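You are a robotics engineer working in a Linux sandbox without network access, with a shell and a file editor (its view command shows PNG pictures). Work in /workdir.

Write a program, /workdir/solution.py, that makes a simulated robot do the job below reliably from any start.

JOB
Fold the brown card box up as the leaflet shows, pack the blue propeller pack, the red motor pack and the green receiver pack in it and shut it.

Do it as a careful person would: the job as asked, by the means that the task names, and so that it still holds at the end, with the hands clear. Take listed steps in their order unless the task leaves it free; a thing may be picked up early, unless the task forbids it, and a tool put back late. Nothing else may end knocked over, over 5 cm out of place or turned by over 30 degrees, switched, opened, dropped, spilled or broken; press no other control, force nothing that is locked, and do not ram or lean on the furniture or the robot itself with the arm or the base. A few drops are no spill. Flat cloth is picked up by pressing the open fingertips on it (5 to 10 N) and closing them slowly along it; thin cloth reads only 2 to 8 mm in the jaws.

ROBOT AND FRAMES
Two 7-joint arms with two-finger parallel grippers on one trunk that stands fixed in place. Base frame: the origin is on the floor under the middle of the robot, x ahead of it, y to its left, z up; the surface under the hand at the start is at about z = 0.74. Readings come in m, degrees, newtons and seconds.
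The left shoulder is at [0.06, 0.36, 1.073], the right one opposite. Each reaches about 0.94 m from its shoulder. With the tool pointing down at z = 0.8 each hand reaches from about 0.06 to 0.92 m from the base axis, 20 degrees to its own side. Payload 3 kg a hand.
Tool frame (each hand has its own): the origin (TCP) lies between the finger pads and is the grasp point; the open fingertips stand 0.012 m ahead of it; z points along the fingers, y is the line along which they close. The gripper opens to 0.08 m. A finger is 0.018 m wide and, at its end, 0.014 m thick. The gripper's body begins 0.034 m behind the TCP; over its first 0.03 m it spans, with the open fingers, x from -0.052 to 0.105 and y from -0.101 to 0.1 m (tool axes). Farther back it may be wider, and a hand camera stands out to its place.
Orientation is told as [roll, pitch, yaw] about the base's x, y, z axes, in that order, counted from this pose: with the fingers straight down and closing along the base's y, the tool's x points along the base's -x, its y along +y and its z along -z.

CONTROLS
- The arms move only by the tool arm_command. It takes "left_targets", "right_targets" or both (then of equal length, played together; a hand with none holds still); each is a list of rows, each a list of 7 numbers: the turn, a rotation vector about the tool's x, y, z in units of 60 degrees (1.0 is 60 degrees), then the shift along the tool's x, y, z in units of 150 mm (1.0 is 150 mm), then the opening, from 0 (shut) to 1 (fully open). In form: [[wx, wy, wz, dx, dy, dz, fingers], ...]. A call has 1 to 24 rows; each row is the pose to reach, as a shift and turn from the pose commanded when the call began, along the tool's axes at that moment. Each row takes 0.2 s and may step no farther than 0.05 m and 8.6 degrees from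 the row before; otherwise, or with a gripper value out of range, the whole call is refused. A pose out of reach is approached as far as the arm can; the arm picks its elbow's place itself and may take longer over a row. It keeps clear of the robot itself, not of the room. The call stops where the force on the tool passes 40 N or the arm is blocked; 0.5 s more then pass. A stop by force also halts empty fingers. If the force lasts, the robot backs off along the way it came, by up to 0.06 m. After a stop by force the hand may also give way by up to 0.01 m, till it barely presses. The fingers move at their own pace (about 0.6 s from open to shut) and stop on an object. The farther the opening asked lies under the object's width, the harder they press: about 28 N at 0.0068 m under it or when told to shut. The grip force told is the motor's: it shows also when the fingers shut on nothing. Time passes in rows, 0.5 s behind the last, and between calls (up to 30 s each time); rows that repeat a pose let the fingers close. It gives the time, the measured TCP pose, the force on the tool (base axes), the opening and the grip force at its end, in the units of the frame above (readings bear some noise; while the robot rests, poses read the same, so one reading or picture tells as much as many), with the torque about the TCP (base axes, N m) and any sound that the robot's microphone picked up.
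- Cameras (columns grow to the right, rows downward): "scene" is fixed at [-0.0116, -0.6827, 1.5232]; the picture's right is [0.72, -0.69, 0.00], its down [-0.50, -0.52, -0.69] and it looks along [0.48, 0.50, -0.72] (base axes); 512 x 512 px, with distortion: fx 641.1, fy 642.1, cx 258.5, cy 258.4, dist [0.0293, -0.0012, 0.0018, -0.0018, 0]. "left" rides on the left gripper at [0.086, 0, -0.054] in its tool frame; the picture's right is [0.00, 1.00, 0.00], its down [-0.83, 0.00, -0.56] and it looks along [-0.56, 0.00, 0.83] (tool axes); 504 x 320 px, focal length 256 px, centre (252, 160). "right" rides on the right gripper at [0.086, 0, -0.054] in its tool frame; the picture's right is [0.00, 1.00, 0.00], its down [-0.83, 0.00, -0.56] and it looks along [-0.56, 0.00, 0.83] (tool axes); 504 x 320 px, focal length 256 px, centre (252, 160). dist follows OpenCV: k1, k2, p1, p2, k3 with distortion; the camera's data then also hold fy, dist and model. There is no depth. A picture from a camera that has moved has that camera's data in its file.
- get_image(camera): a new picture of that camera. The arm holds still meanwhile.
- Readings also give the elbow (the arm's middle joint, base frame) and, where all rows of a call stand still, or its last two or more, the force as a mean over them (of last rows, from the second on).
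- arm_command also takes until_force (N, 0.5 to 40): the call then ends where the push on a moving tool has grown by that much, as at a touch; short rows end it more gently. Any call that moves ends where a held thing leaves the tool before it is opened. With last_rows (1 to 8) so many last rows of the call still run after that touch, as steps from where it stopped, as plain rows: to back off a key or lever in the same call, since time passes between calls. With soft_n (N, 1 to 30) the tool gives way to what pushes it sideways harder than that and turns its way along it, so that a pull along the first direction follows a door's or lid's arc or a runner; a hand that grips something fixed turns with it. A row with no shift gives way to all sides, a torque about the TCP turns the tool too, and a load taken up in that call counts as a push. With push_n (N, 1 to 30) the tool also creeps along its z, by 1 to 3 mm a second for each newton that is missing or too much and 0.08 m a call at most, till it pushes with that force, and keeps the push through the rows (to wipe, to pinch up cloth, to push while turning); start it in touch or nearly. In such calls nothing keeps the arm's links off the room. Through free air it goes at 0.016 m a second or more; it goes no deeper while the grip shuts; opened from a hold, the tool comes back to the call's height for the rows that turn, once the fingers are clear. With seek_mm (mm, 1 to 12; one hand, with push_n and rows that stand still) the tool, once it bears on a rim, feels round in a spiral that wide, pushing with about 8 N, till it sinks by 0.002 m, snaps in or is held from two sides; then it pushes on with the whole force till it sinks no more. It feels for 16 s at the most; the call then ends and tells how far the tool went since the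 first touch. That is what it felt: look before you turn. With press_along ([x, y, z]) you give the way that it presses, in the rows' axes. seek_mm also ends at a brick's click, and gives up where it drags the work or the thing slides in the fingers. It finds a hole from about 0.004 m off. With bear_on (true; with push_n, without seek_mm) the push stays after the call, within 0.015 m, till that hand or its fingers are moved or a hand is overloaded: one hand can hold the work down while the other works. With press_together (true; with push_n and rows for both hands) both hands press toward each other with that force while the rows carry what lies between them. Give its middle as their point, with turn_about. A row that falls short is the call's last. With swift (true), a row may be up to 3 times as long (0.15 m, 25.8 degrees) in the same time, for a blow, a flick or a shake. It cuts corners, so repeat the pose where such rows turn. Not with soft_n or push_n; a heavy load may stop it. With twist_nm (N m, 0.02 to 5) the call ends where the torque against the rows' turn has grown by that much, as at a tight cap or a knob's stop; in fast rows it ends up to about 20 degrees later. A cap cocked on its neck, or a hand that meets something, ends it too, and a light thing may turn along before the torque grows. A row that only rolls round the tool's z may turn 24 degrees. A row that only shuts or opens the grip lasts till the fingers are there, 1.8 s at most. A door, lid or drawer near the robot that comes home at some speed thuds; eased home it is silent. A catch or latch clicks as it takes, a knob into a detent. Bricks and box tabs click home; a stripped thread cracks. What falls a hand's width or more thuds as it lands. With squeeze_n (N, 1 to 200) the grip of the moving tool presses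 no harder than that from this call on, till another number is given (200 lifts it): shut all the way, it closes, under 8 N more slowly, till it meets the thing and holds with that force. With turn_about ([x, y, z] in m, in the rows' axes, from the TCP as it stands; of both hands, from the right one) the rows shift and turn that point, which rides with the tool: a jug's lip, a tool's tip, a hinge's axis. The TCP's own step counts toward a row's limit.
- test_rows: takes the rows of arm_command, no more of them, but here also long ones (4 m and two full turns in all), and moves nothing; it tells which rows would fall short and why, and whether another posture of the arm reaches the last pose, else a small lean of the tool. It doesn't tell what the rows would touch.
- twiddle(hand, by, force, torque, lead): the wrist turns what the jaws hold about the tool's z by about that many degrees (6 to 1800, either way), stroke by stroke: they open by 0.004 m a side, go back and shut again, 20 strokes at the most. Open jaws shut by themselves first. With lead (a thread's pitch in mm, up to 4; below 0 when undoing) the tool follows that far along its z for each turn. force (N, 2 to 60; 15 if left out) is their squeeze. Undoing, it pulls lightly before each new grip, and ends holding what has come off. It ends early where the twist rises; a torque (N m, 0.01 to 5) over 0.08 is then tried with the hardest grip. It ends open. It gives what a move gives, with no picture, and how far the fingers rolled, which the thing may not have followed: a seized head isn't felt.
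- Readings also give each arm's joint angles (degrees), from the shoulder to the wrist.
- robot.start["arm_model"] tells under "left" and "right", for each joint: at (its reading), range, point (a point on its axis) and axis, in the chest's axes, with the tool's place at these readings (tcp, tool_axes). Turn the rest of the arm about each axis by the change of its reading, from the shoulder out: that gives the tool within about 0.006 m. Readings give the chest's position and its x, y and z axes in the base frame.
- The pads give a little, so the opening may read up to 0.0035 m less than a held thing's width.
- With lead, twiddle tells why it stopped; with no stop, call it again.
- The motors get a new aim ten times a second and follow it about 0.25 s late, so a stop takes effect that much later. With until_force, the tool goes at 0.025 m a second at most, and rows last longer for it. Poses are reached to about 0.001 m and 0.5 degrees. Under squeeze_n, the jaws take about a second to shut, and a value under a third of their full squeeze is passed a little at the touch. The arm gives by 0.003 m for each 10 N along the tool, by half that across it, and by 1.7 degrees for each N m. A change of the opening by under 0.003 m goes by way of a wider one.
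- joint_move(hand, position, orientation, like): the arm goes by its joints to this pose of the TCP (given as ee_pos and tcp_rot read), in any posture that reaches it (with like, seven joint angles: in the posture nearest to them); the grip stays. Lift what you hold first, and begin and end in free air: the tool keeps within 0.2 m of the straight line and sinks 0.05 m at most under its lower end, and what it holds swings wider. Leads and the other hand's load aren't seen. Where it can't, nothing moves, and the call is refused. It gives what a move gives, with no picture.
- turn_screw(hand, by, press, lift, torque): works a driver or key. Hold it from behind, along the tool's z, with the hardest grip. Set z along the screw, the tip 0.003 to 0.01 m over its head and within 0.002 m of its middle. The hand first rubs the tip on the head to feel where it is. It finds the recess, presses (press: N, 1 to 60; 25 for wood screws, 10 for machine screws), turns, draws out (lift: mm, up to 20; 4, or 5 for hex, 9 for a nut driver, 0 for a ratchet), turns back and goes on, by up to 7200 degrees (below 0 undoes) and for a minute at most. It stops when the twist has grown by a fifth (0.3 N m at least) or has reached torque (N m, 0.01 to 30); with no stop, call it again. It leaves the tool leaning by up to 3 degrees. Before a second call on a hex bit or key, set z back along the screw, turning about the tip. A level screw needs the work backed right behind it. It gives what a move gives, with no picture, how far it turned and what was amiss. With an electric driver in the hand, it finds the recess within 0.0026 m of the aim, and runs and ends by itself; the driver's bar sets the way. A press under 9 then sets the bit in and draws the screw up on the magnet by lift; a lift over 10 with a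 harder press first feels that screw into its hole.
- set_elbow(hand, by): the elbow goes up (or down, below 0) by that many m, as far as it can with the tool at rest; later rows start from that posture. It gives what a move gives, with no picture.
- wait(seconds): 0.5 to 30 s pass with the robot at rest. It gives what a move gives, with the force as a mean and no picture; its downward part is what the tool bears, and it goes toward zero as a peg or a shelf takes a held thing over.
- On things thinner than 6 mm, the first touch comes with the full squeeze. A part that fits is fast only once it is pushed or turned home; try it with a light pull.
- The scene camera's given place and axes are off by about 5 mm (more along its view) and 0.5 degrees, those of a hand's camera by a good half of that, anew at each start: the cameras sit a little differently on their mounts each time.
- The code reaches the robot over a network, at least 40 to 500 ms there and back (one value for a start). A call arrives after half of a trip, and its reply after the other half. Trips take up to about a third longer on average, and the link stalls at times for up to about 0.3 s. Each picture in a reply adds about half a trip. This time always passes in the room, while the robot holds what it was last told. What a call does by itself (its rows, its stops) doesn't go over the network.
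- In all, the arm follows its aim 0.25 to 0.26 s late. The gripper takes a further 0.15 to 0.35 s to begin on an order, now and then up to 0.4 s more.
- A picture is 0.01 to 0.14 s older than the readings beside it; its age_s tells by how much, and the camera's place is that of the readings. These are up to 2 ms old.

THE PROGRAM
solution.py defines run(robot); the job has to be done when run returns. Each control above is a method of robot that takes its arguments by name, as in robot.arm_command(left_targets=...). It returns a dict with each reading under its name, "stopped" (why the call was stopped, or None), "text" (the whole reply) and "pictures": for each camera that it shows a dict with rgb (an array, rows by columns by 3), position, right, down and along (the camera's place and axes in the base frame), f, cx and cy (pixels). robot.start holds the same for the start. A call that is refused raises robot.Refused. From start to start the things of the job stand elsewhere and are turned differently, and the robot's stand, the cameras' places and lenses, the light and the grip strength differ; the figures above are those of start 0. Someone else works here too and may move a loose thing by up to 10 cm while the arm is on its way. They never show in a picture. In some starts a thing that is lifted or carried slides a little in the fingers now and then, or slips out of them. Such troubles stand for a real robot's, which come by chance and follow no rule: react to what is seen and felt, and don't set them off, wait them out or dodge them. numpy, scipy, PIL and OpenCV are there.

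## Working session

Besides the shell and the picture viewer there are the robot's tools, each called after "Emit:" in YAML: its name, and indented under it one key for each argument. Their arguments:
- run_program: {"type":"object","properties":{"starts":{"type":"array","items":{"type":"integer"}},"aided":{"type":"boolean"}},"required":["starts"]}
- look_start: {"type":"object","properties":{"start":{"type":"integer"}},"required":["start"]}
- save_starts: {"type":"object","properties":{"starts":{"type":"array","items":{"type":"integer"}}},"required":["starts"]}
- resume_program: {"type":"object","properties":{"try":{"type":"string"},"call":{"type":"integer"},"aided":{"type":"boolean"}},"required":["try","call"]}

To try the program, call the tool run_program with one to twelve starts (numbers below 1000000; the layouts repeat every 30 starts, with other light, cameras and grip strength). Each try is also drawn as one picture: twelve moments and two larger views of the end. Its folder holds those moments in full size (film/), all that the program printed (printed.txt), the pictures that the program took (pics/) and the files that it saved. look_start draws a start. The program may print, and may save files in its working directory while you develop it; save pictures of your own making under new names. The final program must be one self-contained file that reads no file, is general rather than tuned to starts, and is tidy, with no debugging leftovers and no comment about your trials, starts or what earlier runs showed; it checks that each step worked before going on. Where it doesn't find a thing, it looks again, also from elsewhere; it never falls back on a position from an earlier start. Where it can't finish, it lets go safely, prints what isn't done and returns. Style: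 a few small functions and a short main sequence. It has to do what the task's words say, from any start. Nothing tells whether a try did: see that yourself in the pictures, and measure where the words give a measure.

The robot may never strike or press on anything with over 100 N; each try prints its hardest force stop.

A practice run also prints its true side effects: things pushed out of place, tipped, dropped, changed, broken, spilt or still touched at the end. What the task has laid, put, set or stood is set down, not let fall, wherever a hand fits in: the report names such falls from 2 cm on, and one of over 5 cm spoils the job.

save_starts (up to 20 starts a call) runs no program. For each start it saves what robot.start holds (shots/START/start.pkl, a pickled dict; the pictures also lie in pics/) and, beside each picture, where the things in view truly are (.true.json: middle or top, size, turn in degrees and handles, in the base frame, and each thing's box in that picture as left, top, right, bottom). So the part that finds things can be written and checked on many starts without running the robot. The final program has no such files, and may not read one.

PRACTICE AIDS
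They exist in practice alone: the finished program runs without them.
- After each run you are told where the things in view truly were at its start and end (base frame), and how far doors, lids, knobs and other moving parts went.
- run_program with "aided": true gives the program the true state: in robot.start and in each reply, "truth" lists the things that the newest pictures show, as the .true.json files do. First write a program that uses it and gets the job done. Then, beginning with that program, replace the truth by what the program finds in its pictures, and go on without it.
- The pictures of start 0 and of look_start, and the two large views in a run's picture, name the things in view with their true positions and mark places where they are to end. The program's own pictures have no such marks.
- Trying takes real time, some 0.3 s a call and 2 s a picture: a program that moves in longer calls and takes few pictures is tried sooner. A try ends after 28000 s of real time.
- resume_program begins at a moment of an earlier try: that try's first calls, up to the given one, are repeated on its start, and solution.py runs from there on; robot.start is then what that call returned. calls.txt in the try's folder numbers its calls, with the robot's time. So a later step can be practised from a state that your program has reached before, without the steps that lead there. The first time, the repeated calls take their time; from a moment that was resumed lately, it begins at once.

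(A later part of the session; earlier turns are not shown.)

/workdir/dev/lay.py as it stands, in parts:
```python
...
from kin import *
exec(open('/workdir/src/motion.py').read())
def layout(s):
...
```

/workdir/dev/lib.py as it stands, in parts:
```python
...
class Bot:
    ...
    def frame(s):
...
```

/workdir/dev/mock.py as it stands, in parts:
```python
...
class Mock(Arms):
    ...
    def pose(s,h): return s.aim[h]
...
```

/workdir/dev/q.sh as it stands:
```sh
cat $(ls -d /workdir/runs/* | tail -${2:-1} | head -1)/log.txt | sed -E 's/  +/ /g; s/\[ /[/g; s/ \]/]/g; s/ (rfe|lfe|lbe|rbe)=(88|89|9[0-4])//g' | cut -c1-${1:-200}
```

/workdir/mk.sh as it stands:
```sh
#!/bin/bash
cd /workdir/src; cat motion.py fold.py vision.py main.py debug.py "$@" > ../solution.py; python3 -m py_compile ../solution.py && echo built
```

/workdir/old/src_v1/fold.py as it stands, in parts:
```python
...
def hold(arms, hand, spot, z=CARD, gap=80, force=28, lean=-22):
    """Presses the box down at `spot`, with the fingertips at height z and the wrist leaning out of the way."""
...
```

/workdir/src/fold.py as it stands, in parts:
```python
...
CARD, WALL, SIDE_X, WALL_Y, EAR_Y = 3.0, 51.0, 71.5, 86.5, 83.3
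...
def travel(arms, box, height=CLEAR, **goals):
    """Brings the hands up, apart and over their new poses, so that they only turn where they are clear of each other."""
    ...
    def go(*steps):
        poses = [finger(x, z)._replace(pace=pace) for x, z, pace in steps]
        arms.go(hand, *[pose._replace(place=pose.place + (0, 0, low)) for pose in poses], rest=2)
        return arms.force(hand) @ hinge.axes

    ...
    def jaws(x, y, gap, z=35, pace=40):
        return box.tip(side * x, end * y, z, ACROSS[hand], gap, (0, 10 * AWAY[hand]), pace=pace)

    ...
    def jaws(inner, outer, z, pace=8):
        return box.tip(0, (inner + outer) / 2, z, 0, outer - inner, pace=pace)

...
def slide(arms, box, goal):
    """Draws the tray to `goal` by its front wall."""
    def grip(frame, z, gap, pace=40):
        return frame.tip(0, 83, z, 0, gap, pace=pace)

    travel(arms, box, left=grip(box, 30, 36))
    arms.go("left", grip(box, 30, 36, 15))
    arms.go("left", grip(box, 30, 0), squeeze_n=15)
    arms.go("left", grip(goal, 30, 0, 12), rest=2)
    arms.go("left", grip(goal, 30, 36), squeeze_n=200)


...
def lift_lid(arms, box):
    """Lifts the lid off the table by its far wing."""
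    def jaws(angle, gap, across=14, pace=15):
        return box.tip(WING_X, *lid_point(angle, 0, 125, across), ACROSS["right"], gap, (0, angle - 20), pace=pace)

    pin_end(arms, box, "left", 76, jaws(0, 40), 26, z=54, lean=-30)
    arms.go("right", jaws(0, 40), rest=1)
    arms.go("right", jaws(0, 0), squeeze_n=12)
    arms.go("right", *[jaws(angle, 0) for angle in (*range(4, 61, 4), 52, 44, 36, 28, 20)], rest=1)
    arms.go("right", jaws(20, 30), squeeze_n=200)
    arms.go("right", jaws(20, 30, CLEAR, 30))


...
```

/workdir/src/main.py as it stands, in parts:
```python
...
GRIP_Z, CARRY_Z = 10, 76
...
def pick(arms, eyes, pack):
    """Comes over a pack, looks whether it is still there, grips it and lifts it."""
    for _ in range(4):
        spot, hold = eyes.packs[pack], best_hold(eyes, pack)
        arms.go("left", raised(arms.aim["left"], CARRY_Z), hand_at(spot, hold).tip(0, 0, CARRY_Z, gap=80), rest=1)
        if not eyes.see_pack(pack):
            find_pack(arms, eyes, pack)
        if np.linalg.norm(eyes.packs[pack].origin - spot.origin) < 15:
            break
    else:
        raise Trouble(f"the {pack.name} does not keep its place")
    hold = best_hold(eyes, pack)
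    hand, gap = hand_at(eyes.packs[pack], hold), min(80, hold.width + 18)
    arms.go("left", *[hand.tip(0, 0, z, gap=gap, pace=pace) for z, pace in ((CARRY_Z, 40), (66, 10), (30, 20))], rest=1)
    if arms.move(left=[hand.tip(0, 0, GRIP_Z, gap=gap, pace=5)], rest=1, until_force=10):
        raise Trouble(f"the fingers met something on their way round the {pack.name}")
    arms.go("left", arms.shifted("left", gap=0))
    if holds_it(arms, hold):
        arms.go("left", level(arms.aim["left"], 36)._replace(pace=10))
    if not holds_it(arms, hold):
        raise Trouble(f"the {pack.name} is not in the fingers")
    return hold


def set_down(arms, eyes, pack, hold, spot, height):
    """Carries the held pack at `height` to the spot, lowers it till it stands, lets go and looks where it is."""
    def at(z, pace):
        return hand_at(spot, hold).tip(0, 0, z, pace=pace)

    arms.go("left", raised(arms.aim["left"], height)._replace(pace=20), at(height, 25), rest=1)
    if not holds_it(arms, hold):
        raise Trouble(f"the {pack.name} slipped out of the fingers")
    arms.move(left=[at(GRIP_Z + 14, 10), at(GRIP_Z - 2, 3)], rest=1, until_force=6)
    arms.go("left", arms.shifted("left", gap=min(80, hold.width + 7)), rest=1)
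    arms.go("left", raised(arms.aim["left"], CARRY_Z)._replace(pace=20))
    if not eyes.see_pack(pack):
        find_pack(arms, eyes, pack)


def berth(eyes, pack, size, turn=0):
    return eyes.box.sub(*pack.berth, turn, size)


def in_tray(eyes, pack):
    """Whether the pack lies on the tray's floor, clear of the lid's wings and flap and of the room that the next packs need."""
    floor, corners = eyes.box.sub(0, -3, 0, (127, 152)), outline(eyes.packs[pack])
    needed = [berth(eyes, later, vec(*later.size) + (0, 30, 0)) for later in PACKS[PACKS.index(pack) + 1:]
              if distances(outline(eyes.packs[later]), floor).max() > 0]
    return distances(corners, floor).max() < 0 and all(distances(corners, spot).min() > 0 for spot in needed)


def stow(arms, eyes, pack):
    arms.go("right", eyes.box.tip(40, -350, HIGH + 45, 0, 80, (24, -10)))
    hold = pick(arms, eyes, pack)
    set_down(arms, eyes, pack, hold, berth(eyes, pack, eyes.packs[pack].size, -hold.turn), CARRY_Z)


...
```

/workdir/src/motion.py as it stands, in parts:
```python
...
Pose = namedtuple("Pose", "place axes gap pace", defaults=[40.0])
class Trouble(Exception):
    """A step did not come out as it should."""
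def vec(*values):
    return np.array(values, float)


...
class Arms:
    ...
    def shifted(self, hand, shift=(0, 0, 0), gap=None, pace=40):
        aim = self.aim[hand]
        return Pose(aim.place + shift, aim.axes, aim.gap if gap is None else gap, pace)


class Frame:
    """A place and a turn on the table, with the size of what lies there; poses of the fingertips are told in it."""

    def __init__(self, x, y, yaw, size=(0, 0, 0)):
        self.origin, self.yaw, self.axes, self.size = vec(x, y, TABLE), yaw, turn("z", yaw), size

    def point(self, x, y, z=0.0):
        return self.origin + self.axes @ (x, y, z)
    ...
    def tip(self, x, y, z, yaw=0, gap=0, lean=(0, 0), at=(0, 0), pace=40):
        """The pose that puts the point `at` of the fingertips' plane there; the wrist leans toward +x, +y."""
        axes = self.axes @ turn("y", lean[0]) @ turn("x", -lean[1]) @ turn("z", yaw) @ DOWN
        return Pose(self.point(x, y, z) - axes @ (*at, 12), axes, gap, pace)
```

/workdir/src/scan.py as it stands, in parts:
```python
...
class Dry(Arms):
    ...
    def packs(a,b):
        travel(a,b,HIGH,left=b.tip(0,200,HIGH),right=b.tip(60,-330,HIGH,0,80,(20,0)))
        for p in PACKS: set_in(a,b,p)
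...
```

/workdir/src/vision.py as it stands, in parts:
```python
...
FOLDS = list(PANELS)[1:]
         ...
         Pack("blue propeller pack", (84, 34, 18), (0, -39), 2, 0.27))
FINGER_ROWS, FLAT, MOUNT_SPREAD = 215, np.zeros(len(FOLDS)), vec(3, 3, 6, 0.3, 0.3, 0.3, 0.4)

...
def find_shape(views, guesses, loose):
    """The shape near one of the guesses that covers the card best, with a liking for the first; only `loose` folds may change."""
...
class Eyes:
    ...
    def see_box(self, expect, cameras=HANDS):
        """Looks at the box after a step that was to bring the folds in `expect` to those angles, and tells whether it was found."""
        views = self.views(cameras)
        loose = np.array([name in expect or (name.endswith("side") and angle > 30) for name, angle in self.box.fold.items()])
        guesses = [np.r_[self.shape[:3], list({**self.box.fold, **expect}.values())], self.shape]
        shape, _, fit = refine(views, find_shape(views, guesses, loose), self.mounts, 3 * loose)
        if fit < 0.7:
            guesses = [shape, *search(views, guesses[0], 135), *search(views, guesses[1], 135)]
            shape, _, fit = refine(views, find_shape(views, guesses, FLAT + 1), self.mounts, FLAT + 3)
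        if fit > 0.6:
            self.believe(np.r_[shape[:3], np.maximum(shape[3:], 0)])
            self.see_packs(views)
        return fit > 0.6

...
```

View /tmp/m.png

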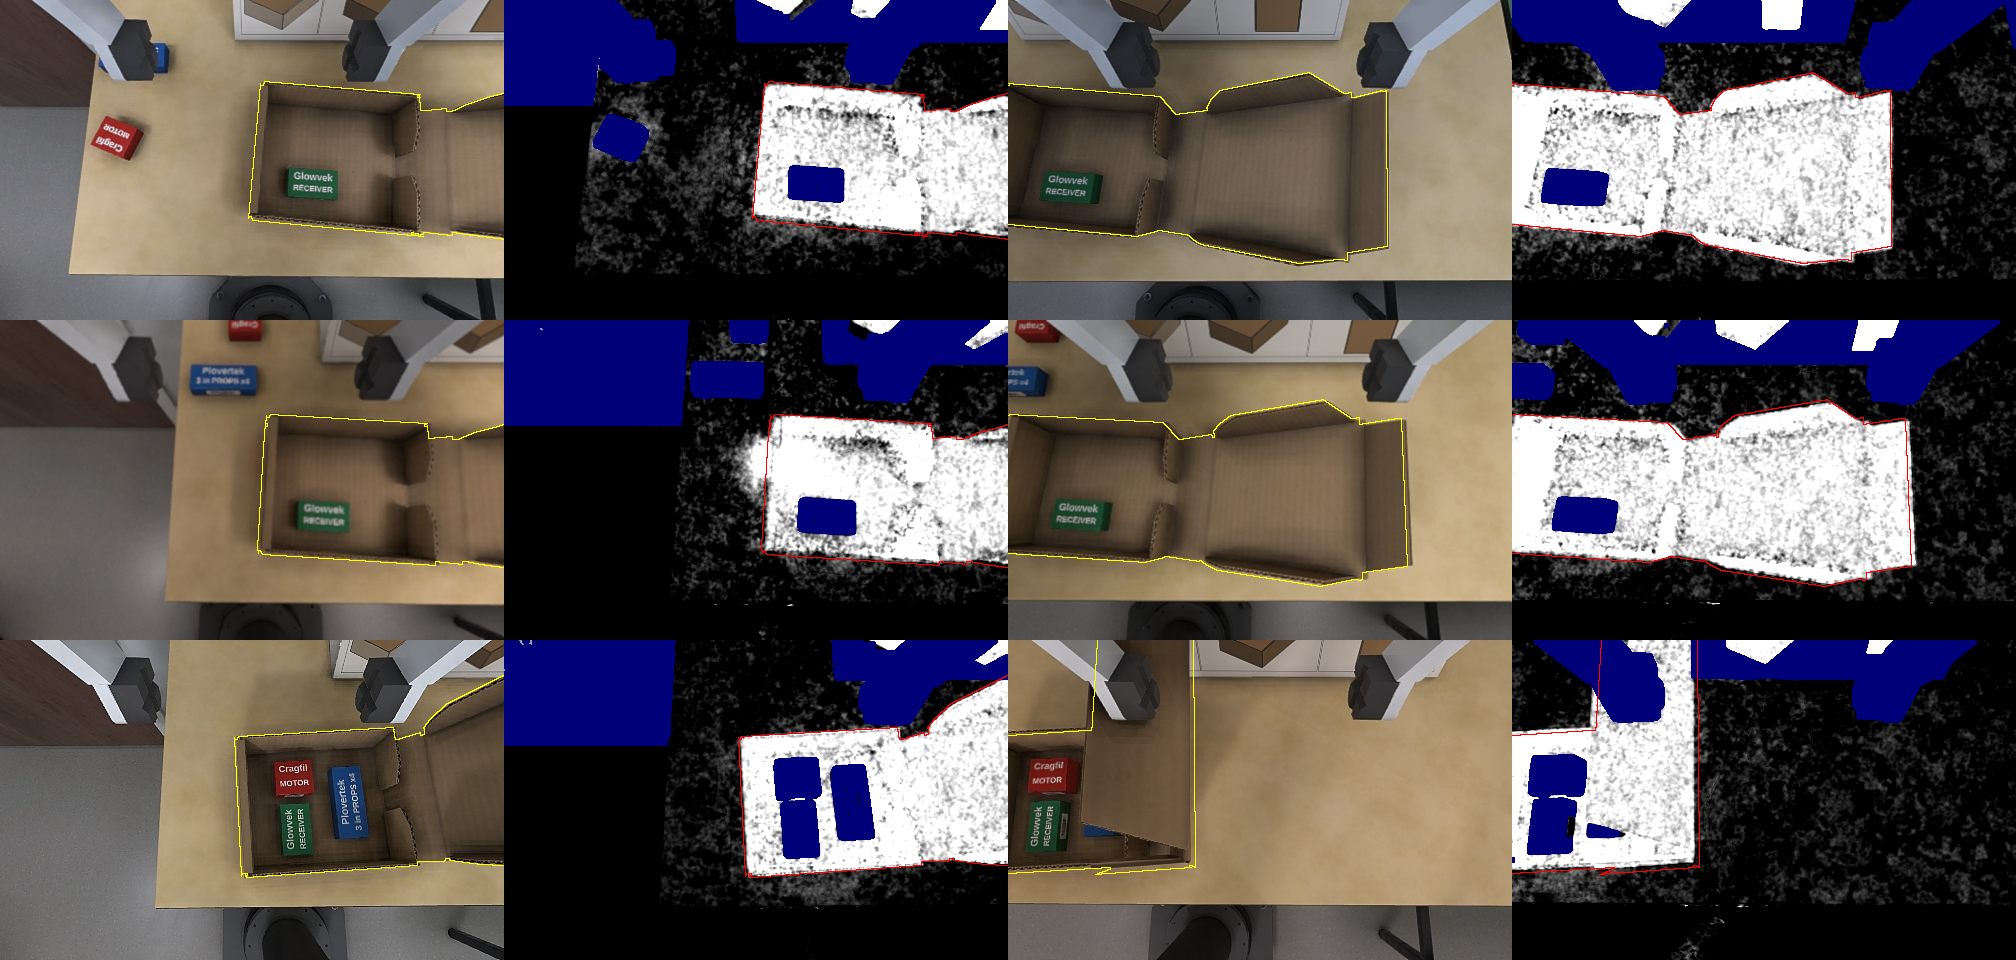

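```bash
cd /workdir; grep -n -A36 "SEE\[228\]" runs/100_start6/log.txt | sed -E 's/  +/ /g' | cut -c1-260;  for s in 3 19 27; do grep "lift_lid" runs/100_start$s/log.txt | sed -E 's/  +/ /g' | cut -c1-200; done
```

```text
207:SEE[228] box True 0.92 [482.6 -35. -4.1] err [-0.3 0.5 -0. ] nw90/90 nbe92/85 G[174 220] R[ 11 267] B[121 266]
208-[229] travel:182 L[ 0. 76.3 90.7] g79.6/0 F[0 0 1] R[ 66.1 -262.5 88.1] g39.9/0 F[-1 0 0] b[0 0 0]0 fs=89 fw=89 ns=90 FW=90 nw=90 wt=80 iw=99 
209-[230] pin:194 L[ 0.1 76.1 58.8] g79.6/0 F[-5 -1 22] b[0 0 0]0 fs=89 fw=89 ns=90 FW=90 nw=90 wt=80 iw=99 
210-[231] pin:197 L[ 0.1 76.1 58.7] g79.6/0 F[-6 -1 27] b[0 0 0]0 fs=89 fw=89 ns=90 FW=90 nw=90 wt=80 iw=99 
211-[232] lift_lid:390 lF[-5 -1 27] R[ 66.6 -265.2 16.5] g39.9/0 F[0 0 0] b[0 0 0]0 fs=89 fw=89 ns=90 FW=90 nw=90 wt=80 iw=99 
212-[233] lift_lid:391 lF[-5 -1 26] R[ 67.5 -261.2 15.1] g24.5/0 F[1 0 0] b[0 0 0]0 fs=89 fw=89 ns=90 FW=90 nw=90 wt=80 iw=99 
213-[234] lift_lid:392 lF[-5 -1 26] R[ 65.3 -238.7 85. ] g0.0/28 F[ 0 -1 0] b[1 0 0]0 fs=89 fw=89 ns=90 FW=90 nw=90 wt=80 iw=99 
214-[235] lift_lid:392 lF[-5 -1 27] R[ 67.5 -247.8 75.9] g0.0/28 F[0 1 1] b[1 0 0]0 fs=89 fw=89 ns=90 FW=90 nw=90 wt=80 iw=99 
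215-[236] lift_lid:393 lF[-4 -1 27] R[ 67.1 -247.9 76.2] g30.4/0 F[0 0 0] b[1 0 0]0 fs=89 fw=89 ns=90 FW=90 nw=90 wt=80 iw=99 
216-[237] lift_lid:394 lF[-4 -1 25] R[ 69.5 -222.1 148.1] g30.4/0 F[ 0 -1 0] b[1 0 0]0 fbe=86 fs=89 fw=89 nbe=85 ns=90 FW=90 wt=80 iw=99 
217-[238] travel:182 L[ -1.9 100.8 215.9] g79.6/0 F[1 1 0] R[ 18.1 -189.3 214.6] g79.9/0 F[0 0 0] b[1 0 0]0 fbe=86 fs=89 fw=89 nbe=85 FW=90 nw=90 wt=80 iw=99 
218-SEE[240] box True 0.89 [483.1 -34.2 -4.1] err [-0.8 0.9 -0.1] bw0 nbe92/85 G[174 219] R[ 10 267] B[120 265]
219-[241] travel:182 L[-0.9 76.5 90. ] g79.6/0 F[0 1 0] R[ 67.2 -261.7 88.6] g40.3/0 F[-1 0 0] b[ 1 -1 0]0 fs=89 fw=89 ns=90 FW=90 nw=90 wt=80 iw=99 
220-[242] pin:194 L[ 0.2 76. 58.8] g79.5/0 F[-6 -1 22] b[ 1 -1 0]0 fs=89 fw=89 ns=90 FW=90 nw=90 wt=80 iw=99 
221-[243] pin:197 L[ 0.3 76. 58.8] g79.5/0 F[-5 -1 22] b[ 1 -1 0]0 fs=89 fw=89 ns=90 FW=90 nw=90 wt=80 iw=99 
222-[244] pin:197 L[ 0.4 76. 58.8] g79.5/0 F[-7 -1 29] b[ 1 -1 0]0 fs=89 fw=89 ns=90 FW=90 nw=90 wt=80 iw=99 
223-[245] pin:197 L[ 0.5 76.1 58.8] g79.5/0 F[-6 -1 26] b[ 1 -1 0]0 fs=89 fw=89 ns=90 FW=90 nw=90 wt=80 iw=99 
224-[246] lift_lid:390 lF[-5 -2 26] R[ 65.2 -261.6 13.4] g40.3/0 F[0 0 0] b[ 1 -1 0]0 t1 fs=89 fw=89 ns=90 FW=90 nw=90 wt=80 iw=99 
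225-[247] lift_lid:391 lF[-6 0 26] R[ 66.8 -262.2 16.6] g25.1/0 F[ 0 -1 0] b[ 1 -1 0]0 t1 fs=89 fw=89 ns=90 FW=90 nw=90 wt=80 iw=99 
226-[248] lift_lid:392 lF[-4 0 25] R[ 68.3 -239.7 87.9] g0.0/0 F[0 0 0] b[ 2 -1 0]0 t1 fs=89 fw=89 ns=90 FW=90 nw=90 wt=80 iw=99 
227-[249] lift_lid:392 lF[-3 -1 27] R[ 66.8 -246. 75.9] g0.0/0 F[0 0 0] b[ 2 -1 0]0 t1 fs=89 fw=89 ns=90 FW=90 nw=90 wt=80 iw=99 
228-[250] lift_lid:393 lF[-3 0 25] R[ 67. -246.2 75.6] g30.1/0 F[0 0 0] b[ 2 -1 0]0 t1 fs=89 fw=89 ns=90 FW=90 nw=90 wt=80 iw=99 
229-[251] lift_lid:394 lF[-3 -1 25] R[ 67.1 -222.1 146.1] g30.1/0 F[1 0 0] b[ 2 -1 0]0 t1 fbe=86 fs=89 fw=89 nbe=85 ns=90 FW=90 wt=80 iw=99 
230-[252] travel:182 L[ -3.4 101. 214.6] g79.8/0 F[0 0 0] R[ 18.2 -189.7 213.8] g79.9/0 F[ 0 0 -1] b[2 0 0]0 fbe=86 fw=89 nbe=85 ns=90 FW=90 nw=90 wt=80 iw=99 
231-SEE[254] box True 0.93 [484.4 -33.6 -4.2] err [-0.2 0.6 -0.1] bw0 nbe92/85 G[172 219] R[ 9 266] B[119 264]
232-[255] travel:182 L[ 0.2 76.6 91.8] g79.8/0 F[0 1 1] R[ 65.4 -262.9 88. ] g39.6/0 F[ 0 -1 -1] b[1 0 0]0 fs=89 fw=89 ns=90 FW=90 nw=90 wt=80 iw=99 
233-[256] pin:194 L[ 0.3 75.7 58.6] g79.4/0 F[-6 1 28] b[1 0 0]0 fs=89 fw=89 ns=90 FW=90 nw=90 wt=80 iw=99 
234-[257] lift_lid:390 lF[-6 1 30] R[ 67.7 -263.9 15.9] g39.6/0 F[0 0 0] b[ 1 -1 0]0 fs=89 fw=89 ns=90 FW=90 nw=90 wt=80 iw=99 
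235-[258] lift_lid:391 lF[-5 0 28] R[ 67.4 -264.3 16.8] g3.0/11 F[0 0 0] b[1 0 0]0 fs=89 fw=90 ns=90 FW=90 nw=90 wt=80 iw=99 
236-[259] lift_lid:392 lF[-3 2 28] R[ 70.8 -240.1 87.7] g3.0/11 F[ 0 -1 0] b[2 0 0]0 fs=89 fw=89 l=8 ns=90 FW=90 nw=90 wt=80 iw=99 
237-[260] lift_lid:392 lF[-3 0 28] R[ 68.6 -246.5 75.4] g3.0/12 F[ 2 -2 1] b[2 0 0]0 fs=89 fw=90 l=9 ns=90 FW=90 nw=90 wt=80 iw=99 
238-[261] lift_lid:393 lF[-3 0 28] R[ 66.9 -246.3 74.6] g29.9/0 F[ 1 -1 1] b[2 0 0]0 fs=89 fw=89 ns=90 FW=90 nw=90 wt=80 iw=99 
239-[262] lift_lid:394 lF[-2 0 28] R[ 65.9 -222. 144.3] g29.9/0 F[0 0 1] b[2 0 0]0 fs=89 fw=89 ns=90 FW=90 nw=90 wt=80 iw=99 
240-[263] travel:182 L[ -4. 99.4 214.2] g79.7/0 F[-1 -1 0] R[ 17.2 -189.1 215. ] g80.2/0 F[0 0 0] b[1 0 0]0 fbe=86 fw=89 ns=90 FW=90 nw=90 wt=80 iw=99 
241-SEE[265] box True 0.88 [485.2 -33.1 -4.3] err [-0. 1.1 0.1] bw12 G[171 219] R[ 8 266] B[118 264]
242-[266] travel:182 L[ 0.3 75.4 138.8] g79.7/0 F[-1 1 0] R[ 30.7 -360.8 139.3] g56.0/0 F[-1 1 0] b[ 0 -1 0]0 fs=89 fw=89 ns=90 FW=90 nw=90 wt=80 iw=99 
243-[267] pin:194 L[ 0.8 76.5 59.3] g79.7/0 F[-5 2 30] b[ 1 -1 0]0 fbe=86 fs=89 fw=89 nbe=87 ns=90 FW=90 wt=80 iw=99 
[239] lift_lid:390 lF[-5 -1 24] R[ 67. -262. 15.5] g40.1/0 F[ 0 0 -1] b[0 0 0]0 fs=89 iw=100 wt=80 FW=90 nw=88 ns=90 fw=89 
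[240] lift_lid:391 lF[-4 -1 25] R[ 66.8 -262.2 15.9] g2.4/39 F[0 0 0] b[0 0 0]0 fs=89 iw=100 wt=80 FW=90 nw=88 ns=90 fw=90 
[241] lift_lid:392 lF[-3 0 22] R[ 66.7 -241.3 86.4] g3.0/13 F[-1 0 0] b[0 0 0]0 fs=89 iw=92 wt=88 FW=90 l=4 nw=88 ns=89 fw=90 
[242] lift_lid:392 lF[-2 0 22] R[ 66.3 -246.8 75.8] g3.0/13 F[ 1 -1 0] b[0 0 0]0 fs=89 iw=92 wt=88 FW=90 l=3 nw=88 ns=89 fw=90 
[243] lift_lid:393 lF[-2 -1 23] R[ 66.1 -246.7 74.8] g29.7/0 F[1 0 0] b[0 0 0]0 fs=89 iw=92 wt=88 FW=90 l=-1 nw=88 ns=89 fw=89 
[244] lift_lid:394 lF[ 0 -1 21] R[ 66.2 -221. 146.3] g29.7/0 F[0 0 1] b[0 0 0]0 fs=89 iw=92 wt=88 FW=90 l=-1 nw=88 ns=89 fw=89 
[227] lift_lid:390 lF[-5 -1 24] R[ 66.3 -263.3 13.2] g40.2/0 F[0 0 1] b[1 1 0]0 fw=88 nw=87 fs=89 ns=91 iw=98 wt=81 FW=90 
[228] lift_lid:391 lF[-4 -1 24] R[ 67.3 -263. 16.3] g19.9/0 F[0 0 1] b[1 1 0]0 fw=88 nw=87 fs=89 ns=91 iw=98 wt=82 FW=90 
[229] lift_lid:392 lF[-2 0 24] R[ 68.4 -241.6 88.2] g2.9/12 F[2 3 0] b[1 1 0]0 l=2 fw=90 nw=87 fs=89 ns=90 iw=90 wt=90 FW=90 
[230] lift_lid:392 lF[-3 0 24] R[ 69. -248. 77.1] g2.9/11 F[-1 1 0] b[1 1 0]0 l=1 fw=90 nw=87 fs=89 ns=90 iw=90 wt=90 FW=90 
[231] lift_lid:393 lF[-3 -2 22] R[ 67.1 -246.5 75.4] g29.8/0 F[0 0 0] b[1 1 0]0 l=-1 fw=88 nw=87 fs=89 ns=90 iw=89 wt=90 FW=90 
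[232] lift_lid:394 lF[-1 -1 22] R[ 66.2 -220. 146.2] g29.8/0 F[-1 1 0] b[1 1 0]0 l=-1 fw=88 fs=89 ns=90 iw=89 wt=90 FW=90 
[264] lift_lid:390 lF[-5 1 30] R[ 65.4 -263.3 15.7] g39.7/0 F[0 1 1] b[ 0 -1 0]0 ns=91 fs=89 iw=100 FW=90 wt=79 nw=89 fw=89 
[265] lift_lid:391 lF[-4 1 29] R[ 67.2 -261.9 15.8] g19.8/0 F[ 1 0 -1] b[ 0 -1 0]0 ns=91 fs=89 iw=100 FW=90 wt=79 nw=89 fw=89 
[266] lift_lid:392 lF[-3 -1 29] R[ 69.3 -240.7 86.4] g2.8/11 F[ 1 -2 1] b[ 1 -1 0]0 ns=91 l=5 fs=89 iw=100 FW=90 wt=79 nw=89 fw=90 
[267] lift_lid:392 lF[-3 0 30] R[ 70. -246. 75.1] g2.8/11 F[-1 -3 2] b[ 1 -1 0]0 ns=91 l=6 fs=89 iw=100 FW=90 wt=79 nw=89 fw=90 
[268] lift_lid:393 lF[-3 0 29] R[ 70.5 -245.7 75. ] g29.6/0 F[-1 -1 0] b[ 1 -1 0]0 ns=91 l=-1 fs=89 iw=100 FW=90 wt=79 nw=89 fw=89 
[269] lift_lid:394 lF[-3 0 28] R[ 66.5 -222.4 145.6] g29.6/0 F[1 0 0] b[ 1 -1 0]0 ns=91 l=-1 fs=89 iw=100 FW=90 wt=79 nw=89 fw=89 
```

```bash
cd /workdir; python3 - <<'E'
def sub(p,*pairs):
    s=open(p).read()
    for a,b in pairs:
        assert s.count(a)==1,(a,s.count(a)); s=s.replace(a,b)
    open(p,'w').write(s)
sub('/workdir/src/motion.py',('''        return Pose(aim.place + shift, aim.axes, aim.gap if gap is None else gap, pace)
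''','''        return Pose(aim.place + shift, aim.axes, aim.gap if gap is None else gap, pace)

    def grip(self, hand, gap, squeeze=200):
        """Opens or shuts the fingers, waits till they are there or bear on something, and tells their opening."""
        for _ in range(3):
            self.go(hand, self.shifted(hand, gap=gap), rest=1, squeeze_n=squeeze)
            if abs(self.pose(hand).gap - gap) < 1.5 or (gap == 0 and self.reading[hand + "_gripper_force"] > 5):
                break
        return self.pose(hand).gap
'''))
sub('/workdir/src/fold.py',('''    arms.go("left", grip(box, 30, 0), squeeze_n=15)
''','''    if not 5 < arms.grip("left", 0, 15) < 16:
        raise Trouble("the front wall is not in the fingers")
'''),('''    arms.go("left", grip(goal, 30, 36), squeeze_n=200)
''','''    arms.grip("left", 36)
'''),('''    arms.go("right", jaws(0, 0), squeeze_n=12)
''','''    if not 1 < arms.grip("right", 0, 12) < 6:
        raise Trouble("the wing is not in the fingers")
'''),('''    arms.go("right", jaws(20, 30), squeeze_n=200)
''','''    arms.grip("right", 30)
'''),('''    def grip(frame, z, gap, pace=40):
        return frame.tip(0, 83, z, 0, gap, pace=pace)

    travel(arms, box, left=grip(box, 30, 36))
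    arms.go("left", grip(box, 30, 36, 15))
''','''    def jaws(frame, gap, pace=40):
        return frame.tip(0, EAR_Y, 30, 0, gap, pace=pace)

    travel(arms, box, left=jaws(box, 36))
    arms.go("left", jaws(box, 36, 15))
'''),('grip(goal, 30, 0, 12)','jaws(goal, 0, 12)'))
sub('/workdir/src/main.py',('''    arms.go("left", arms.shifted("left", gap=0))
''','''    arms.grip("left", 0)
'''),('''    arms.go("left", arms.shifted("left", gap=min(80, hold.width + 7)), rest=1)
''','''    arms.grip("left", hold.width + 7)
'''),('''def stow(arms, eyes, pack):
''','''def stow(arms, eyes, pack):
    """Lays a pack in its berth; a long one that had to be taken by its ends goes to the tray's middle first, for a new grip."""
'''),('''    set_down(arms, eyes, pack, hold, berth(eyes, pack, eyes.packs[pack].size, -hold.turn), CARRY_Z)
''','''    place = pack.berth if hold.width < 50 else (0, 0)
    set_down(arms, eyes, pack, hold, eyes.box.sub(*place, -hold.turn, eyes.packs[pack].size), CARRY_Z)
'''),('''def berth(eyes, pack, size, turn=0):
    return eyes.box.sub(*pack.berth, turn, size)


''',''),('berth(eyes, later, vec(*later.size) + (0, 30, 0))','eyes.box.sub(*later.berth, 0, vec(*later.size) + (0, 30, 0))'))
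sub('/workdir/src/vision.py',('''        loose = np.array([name in expect or (name.endswith("side") and angle > 30) for name, angle in self.box.fold.items()])
''','''        worked = np.array([name in expect for name in FOLDS])
        spread = 3 * (worked | np.isin(FOLDS, CREEPING) & (self.shape[3:] > 25))
'''),('find_shape(views, guesses, loose), self.mounts, 3 * loose)','find_shape(views, guesses, worked), self.mounts, spread)'),
('FINGER_ROWS, FLAT','CREEPING = "far side", "near side", "back wall", "flap"\nFINGER_ROWS, FLAT'))
E
./mk.sh; python3 dev/mock.py 3 2>&1 | tail -5
```

```text
built
While trying to draw the tray along: the front wall is not in the fingers
While trying to draw the tray along: the front wall is not in the fingers
While trying to draw the tray along: the front wall is not in the fingers
While trying to draw the tray along: the front wall is not in the fingers
3 1235 r0/0 room60->[ 50. 280.]-90 room18 square[ 464. -171.] TROUBLE could not draw the tray along
```

Emit:
run_program:
  starts: [9,23,15,13,27,6,1,4,5,7,8,11]
  aided: true

```text
start 9: the program ran to its end; ended at 849 s after 358 calls; force stops 1, the hardest at 40 N; side effects: none; picture: runs/102_start9/film.png
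truly, at the start (base frame, m): brown card box middle [0.502, -0.188, 0.741], turned -177.0 degrees; blue propeller pack middle [0.666, 0.072, 0.749], turned 75.0 degrees; brown card box inside top [0.502, -0.19, 0.743], turned -177.0 degrees; red motor pack middle [0.398, 0.059, 0.75], turned 99.0 degrees; green receiver pack middle [0.561, 0.085, 0.748], turned -19.0 degrees; box leaflet middle [0.749, -0.27, 0.873], turned -90.0 degrees; brown card box left back ear middle [0.605, -0.294, 0.741], turned to 0.0 degrees (shut 90.0, open 0.0); brown card box back wall middle [0.508, -0.3, 0.741], turned to -0.0 degrees (shut 90.0, open 0.0); brown card box left side middle [0.599, -0.183, 0.741], turned to -0.0 degrees (shut 90.0, open 0.0); brown card box left lid wing middle [0.601, -0.405, 0.741], turned to 0.0 degrees (shut 90.0, open 0.0); brown card box inner wall middle [0.492, -0.019, 0.741], turned to 0.0 degrees (shut 90.0, open 0.0); brown card box lid middle [0.515, -0.407, 0.741], turned to 0.0 degrees (shut 90.0, open 0.0); label carton middle [0.783, -0.325, 1.249], turned -94.0 degrees; brown card box wall top middle [0.494, -0.047, 0.741], turned to -0.0 degrees (shut 90.0, open 0.0); brown card box left front ear middle [0.592, -0.07, 0.741], turned to -0.0 degrees (shut 90.0, open 0.0); brown card box front wall middle [0.495, -0.076, 0.741], turned to -0.0 degrees (shut 90.0, open 0.0)
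truly, at the end (base frame, m): brown card box middle [0.463, -0.009, 0.742], turned -178.0 degrees; blue propeller pack middle [0.666, 0.072, 0.749], turned 75.0 degrees; brown card box inside top [0.463, -0.011, 0.743], turned -178.0 degrees; red motor pack middle [0.702, 0.012, 0.75], turned 90.0 degrees; green receiver pack middle [0.563, 0.096, 0.748], turned -44.0 degrees; brown card box lid flap middle [0.475, -0.294, 0.852], turned to -0.8 degrees (shut 90.0, open 0.0); brown card box left lid wing middle [0.538, -0.2, 0.808], turned to 88.6 degrees (shut 90.0, open 0.0); brown card box wall top middle [0.459, 0.074, 0.792], turned to 94.4 degrees (shut 90.0, open 0.0); brown card box lid middle [0.471, -0.212, 0.79], turned to 37.1 degrees (shut 90.0, open 0.0); brown card box right lid wing middle [0.404, -0.205, 0.808], turned to 89.4 degrees (shut 90.0, open 0.0); brown card box left front ear middle [0.501, 0.076, 0.767], turned to 89.6 degrees (shut 90.0, open 0.0); brown card box front wall middle [0.459, 0.078, 0.767], turned to 89.5 degrees (shut 90.0, open 0.0); brown card box inner wall middle [0.46, 0.071, 0.767], turned to 84.7 degrees (shut 90.0, open 0.0); brown card box right front ear middle [0.417, 0.072, 0.767], turned to 89.6 degrees (shut 90.0, open 0.0); brown card box left side middle [0.534, -0.006, 0.767], turned to 90.9 degrees (shut 90.0, open 0.0); brown card box left back ear middle [0.509, -0.09, 0.767], turned to 90.8 degrees (shut 90.0, open 0.0)
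truly, parts that move: brown card box left back ear turns from 90 (shut) to 0 (open) degrees: 0 at the start, 0 to 166.2 on the way, 90.8 at the end; brown card box back wall turns from 90 (shut) to 0 (open) degrees: -0 at the start, -1 to 5.1 on the way, -0.3 at the end; brown card box left side turns from 90 (shut) to 0 (open) degrees: -0 at the start, -0 to 123.1 on the way, 90.9 at the end; brown card box left lid wing turns from 90 (shut) to 0 (open) degrees: 0 at the start, 0 to 170.1 on the way, 88.6 at the end; brown card box inner wall turns from 90 (shut) to 0 (open) degrees: 0 at the start, 0 to 103.7 on the way, 84.7 at the end; brown card box lid turns from 90 (shut) to 0 (open) degrees: 0 at the start, -0.3 to 90.1 on the way, 37.1 at the end; brown card box wall top turns from 90 (shut) to 0 (open) degrees: -0 at the start, -0.2 to 94.7 on the way, 94.4 at the end; brown card box left front ear turns from 90 (shut) to 0 (open) degrees: -0 at the start, -0 to 169.2 on the way, 89.6 at the end

start 23: the program ran to its end; ended at 368 s after 158 calls; force stops 2, the hardest at 42 N; side effects: none; picture: runs/102_start23/film.png
truly, at the start (base frame, m): brown card box middle [0.401, -0.066, 0.741], turned -174.0 degrees; blue propeller pack middle [0.322, 0.223, 0.749], turned -163.0 degrees; brown card box inside top [0.402, -0.068, 0.743], turned -174.0 degrees; red motor pack middle [0.407, 0.179, 0.75], turned -102.0 degrees; green receiver pack middle [0.475, 0.204, 0.748], turned 76.0 degrees; light switch middle [0.736, 0.26, 1.15], turned to 9.0 degrees (shut -9.0, open 9.0); brown card box left side middle [0.498, -0.055, 0.741], turned to -0.0 degrees (shut 90.0, open 0.0); brown card box right side middle [0.305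, -0.077, 0.741], turned to -0.0 degrees (shut 90.0, open 0.0); brown card box front wall middle [0.389, 0.045, 0.741], turned to -0.0 degrees (shut 90.0, open 0.0); box leaflet middle [0.649, -0.12, 0.873], turned -90.0 degrees; brown card box back wall middle [0.414, -0.178, 0.741], turned to -0.0 degrees (shut 90.0, open 0.0); brown card box wall top middle [0.386, 0.074, 0.741], turned to -0.0 degrees (shut 90.0, open 0.0); brown card box left front ear middle [0.485, 0.056, 0.741], turned to -0.0 degrees (shut 90.0, open 0.0); brown card box left back ear middle [0.51, -0.167, 0.741], turned to 0.0 degrees (shut 90.0, open 0.0); brown card box right front ear middle [0.292, 0.035, 0.741], turned to -0.0 degrees (shut 90.0, open 0.0); brown card box right back ear middle [0.317, -0.188, 0.741], turned to 0.0 degrees (shut 90.0, open 0.0)
truly, at the end (base frame, m): brown card box middle [0.376, -0.05, 0.741], turned 179.0 degrees; blue propeller pack middle [0.322, 0.223, 0.749], turned -163.0 degrees; brown card box inside top [0.376, -0.052, 0.743], turned 179.0 degrees; red motor pack middle [0.407, 0.179, 0.75], turned -102.0 degrees; green receiver pack middle [0.475, 0.204, 0.748], turned 76.0 degrees; brown card box inner wall middle [0.378, 0.047, 0.8], turned to 63.0 degrees (shut 90.0, open 0.0); brown card box wall top middle [0.379, 0.069, 0.784], turned to 36.3 degrees (shut 90.0, open 0.0); brown card box left front ear middle [0.434, 0.033, 0.777], turned to 86.4 degrees (shut 90.0, open 0.0); brown card box right front ear middle [0.322, 0.036, 0.777], turned to 86.4 degrees (shut 90.0, open 0.0); brown card box front wall middle [0.378, 0.053, 0.761], turned to 50.3 degrees (shut 90.0, open 0.0); brown card box lid middle [0.371, -0.269, 0.741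], turned to 0.0 degrees (shut 90.0, open 0.0); brown card box left side middle [0.458, -0.052, 0.765], turned to 64.6 degrees (shut 90.0, open 0.0); brown card box left lid wing middle [0.457, -0.275, 0.742], turned to 0.3 degrees (shut 90.0, open 0.0); brown card box right side middle [0.293, -0.048, 0.765], turned to 64.8 degrees (shut 90.0, open 0.0); brown card box left back ear middle [0.43, -0.135, 0.777], turned to 88.6 degrees (shut 90.0, open 0.0); brown card box lid flap middle [0.368, -0.372, 0.742], turned to 0.3 degrees (shut 90.0, open 0.0)
truly, parts that move: light switch turns from -9 (shut) to 9 (open) degrees: 9 at the start, 9 to 9 on the way, 9 at the end; brown card box left side turns from 90 (shut) to 0 (open) degrees: -0 at the start, -0 to 127 on the way, 64.6 at the end; brown card box right side turns from 90 (shut) to 0 (open) degrees: -0 at the start, -0 to 126.6 on the way, 64.8 at the end; brown card box front wall turns from 90 (shut) to 0 (open) degrees: -0 at the start, -0.5 to 93.5 on the way, 50.3 at the end; brown card box back wall turns from 90 (shut) to 0 (open) degrees: -0 at the start, -0.4 to 0.5 on the way, 0 at the end; brown card box wall top turns from 90 (shut) to 0 (open) degrees: -0 at the start, -0.2 to 73 on the way, 36.3 at the end; brown card box left front ear turns from 90 (shut) to 0 (open) degrees: -0 at the start, -0 to 167.2 on the way, 86.4 at the end; brown card box left back ear turns from 90 (shut) to 0 (open) degrees: 0 at the start, 0 to 165.7 on the way, 88.6 at the end

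start 15: the program ran to its end; ended at 711 s after 325 calls; force stops 3, the hardest at 40 N; side effects: none; picture: runs/102_start15/film.png
truly, at the start (base frame, m): brown card box middle [0.385, -0.247, 0.741], turned 173.0 degrees; blue propeller pack middle [0.318, 0.078, 0.749], turned 40.0 degrees; brown card box inside top [0.385, -0.249, 0.743], turned 173.0 degrees; red motor pack middle [0.305, -0.019, 0.75], turned 68.0 degrees; green receiver pack middle [0.414, 0.064, 0.748], turned -136.0 degrees; brown card box left side middle [0.481, -0.258, 0.741], turned to -0.0 degrees (shut 90.0, open 0.0); brown card box front wall middle [0.398, -0.136, 0.741], turned to -0.0 degrees (shut 90.0, open 0.0); brown card box back wall middle [0.372, -0.359, 0.741], turned to -0.0 degrees (shut 90.0, open 0.0); brown card box left front ear middle [0.494, -0.147, 0.741], turned to -0.0 degrees (shut 90.0, open 0.0); box leaflet middle [0.649, -0.27, 0.873], turned -90.0 degrees; brown card box right side middle [0.288, -0.236, 0.741], turned to -0.0 degrees (shut 90.0, open 0.0); brown card box left back ear middle [0.469, -0.369, 0.741], turned to 0.0 degrees (shut 90.0, open 0.0); brown card box wall top middle [0.401, -0.107, 0.741], turned to -0.0 degrees (shut 90.0, open 0.0); brown card box right front ear middle [0.301, -0.125, 0.741], turned to -0.0 degrees (shut 90.0, open 0.0); brown card box inner wall middle [0.404, -0.079, 0.741], turned to 0.0 degrees (shut 90.0, open 0.0); brown card box right back ear middle [0.276, -0.347, 0.741], turned to 0.0 degrees (shut 90.0, open 0.0)
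truly, at the end (base frame, m): brown card box middle [0.374, 0.014, 0.741], turned 178.0 degrees; blue propeller pack middle [0.562, 0.061, 0.749], turned -91.0 degrees; brown card box inside top [0.374, 0.013, 0.743], turned 178.0 degrees; red motor pack middle [0.493, 0.091, 0.75], turned 90.0 degrees; green receiver pack middle [0.603, 0.009, 0.748], turned 90.0 degrees; brown card box lid flap middle [0.364, -0.257, 0.875], turned to 49.1 degrees (shut 90.0, open 0.0); brown card box left side middle [0.445, 0.012, 0.767], turned to 89.6 degrees (shut 90.0, open 0.0); brown card box left lid wing middle [0.434, -0.18, 0.83], turned to 89.2 degrees (shut 90.0, open 0.0); brown card box lid middle [0.367, -0.185, 0.811], turned to -0.4 degrees (shut 90.0, open 0.0); brown card box right lid wing middle [0.3, -0.175, 0.83], turned to 88.5 degrees (shut 90.0, open 0.0); brown card box left back ear middle [0.414, -0.071, 0.767], turned to 87.8 degrees (shut 90.0, open 0.0); box leaflet middle [0.649, -0.27, 0.873], turned -90.0 degrees; brown card box back wall middle [0.37, -0.094, 0.755], turned to 32.1 degrees (shut 90.0, open 0.0); brown card box right back ear middle [0.328, -0.068, 0.767], turned to 89.1 degrees (shut 90.0, open 0.0); brown card box right side middle [0.302, 0.017, 0.767], turned to 89.6 degrees (shut 90.0, open 0.0)
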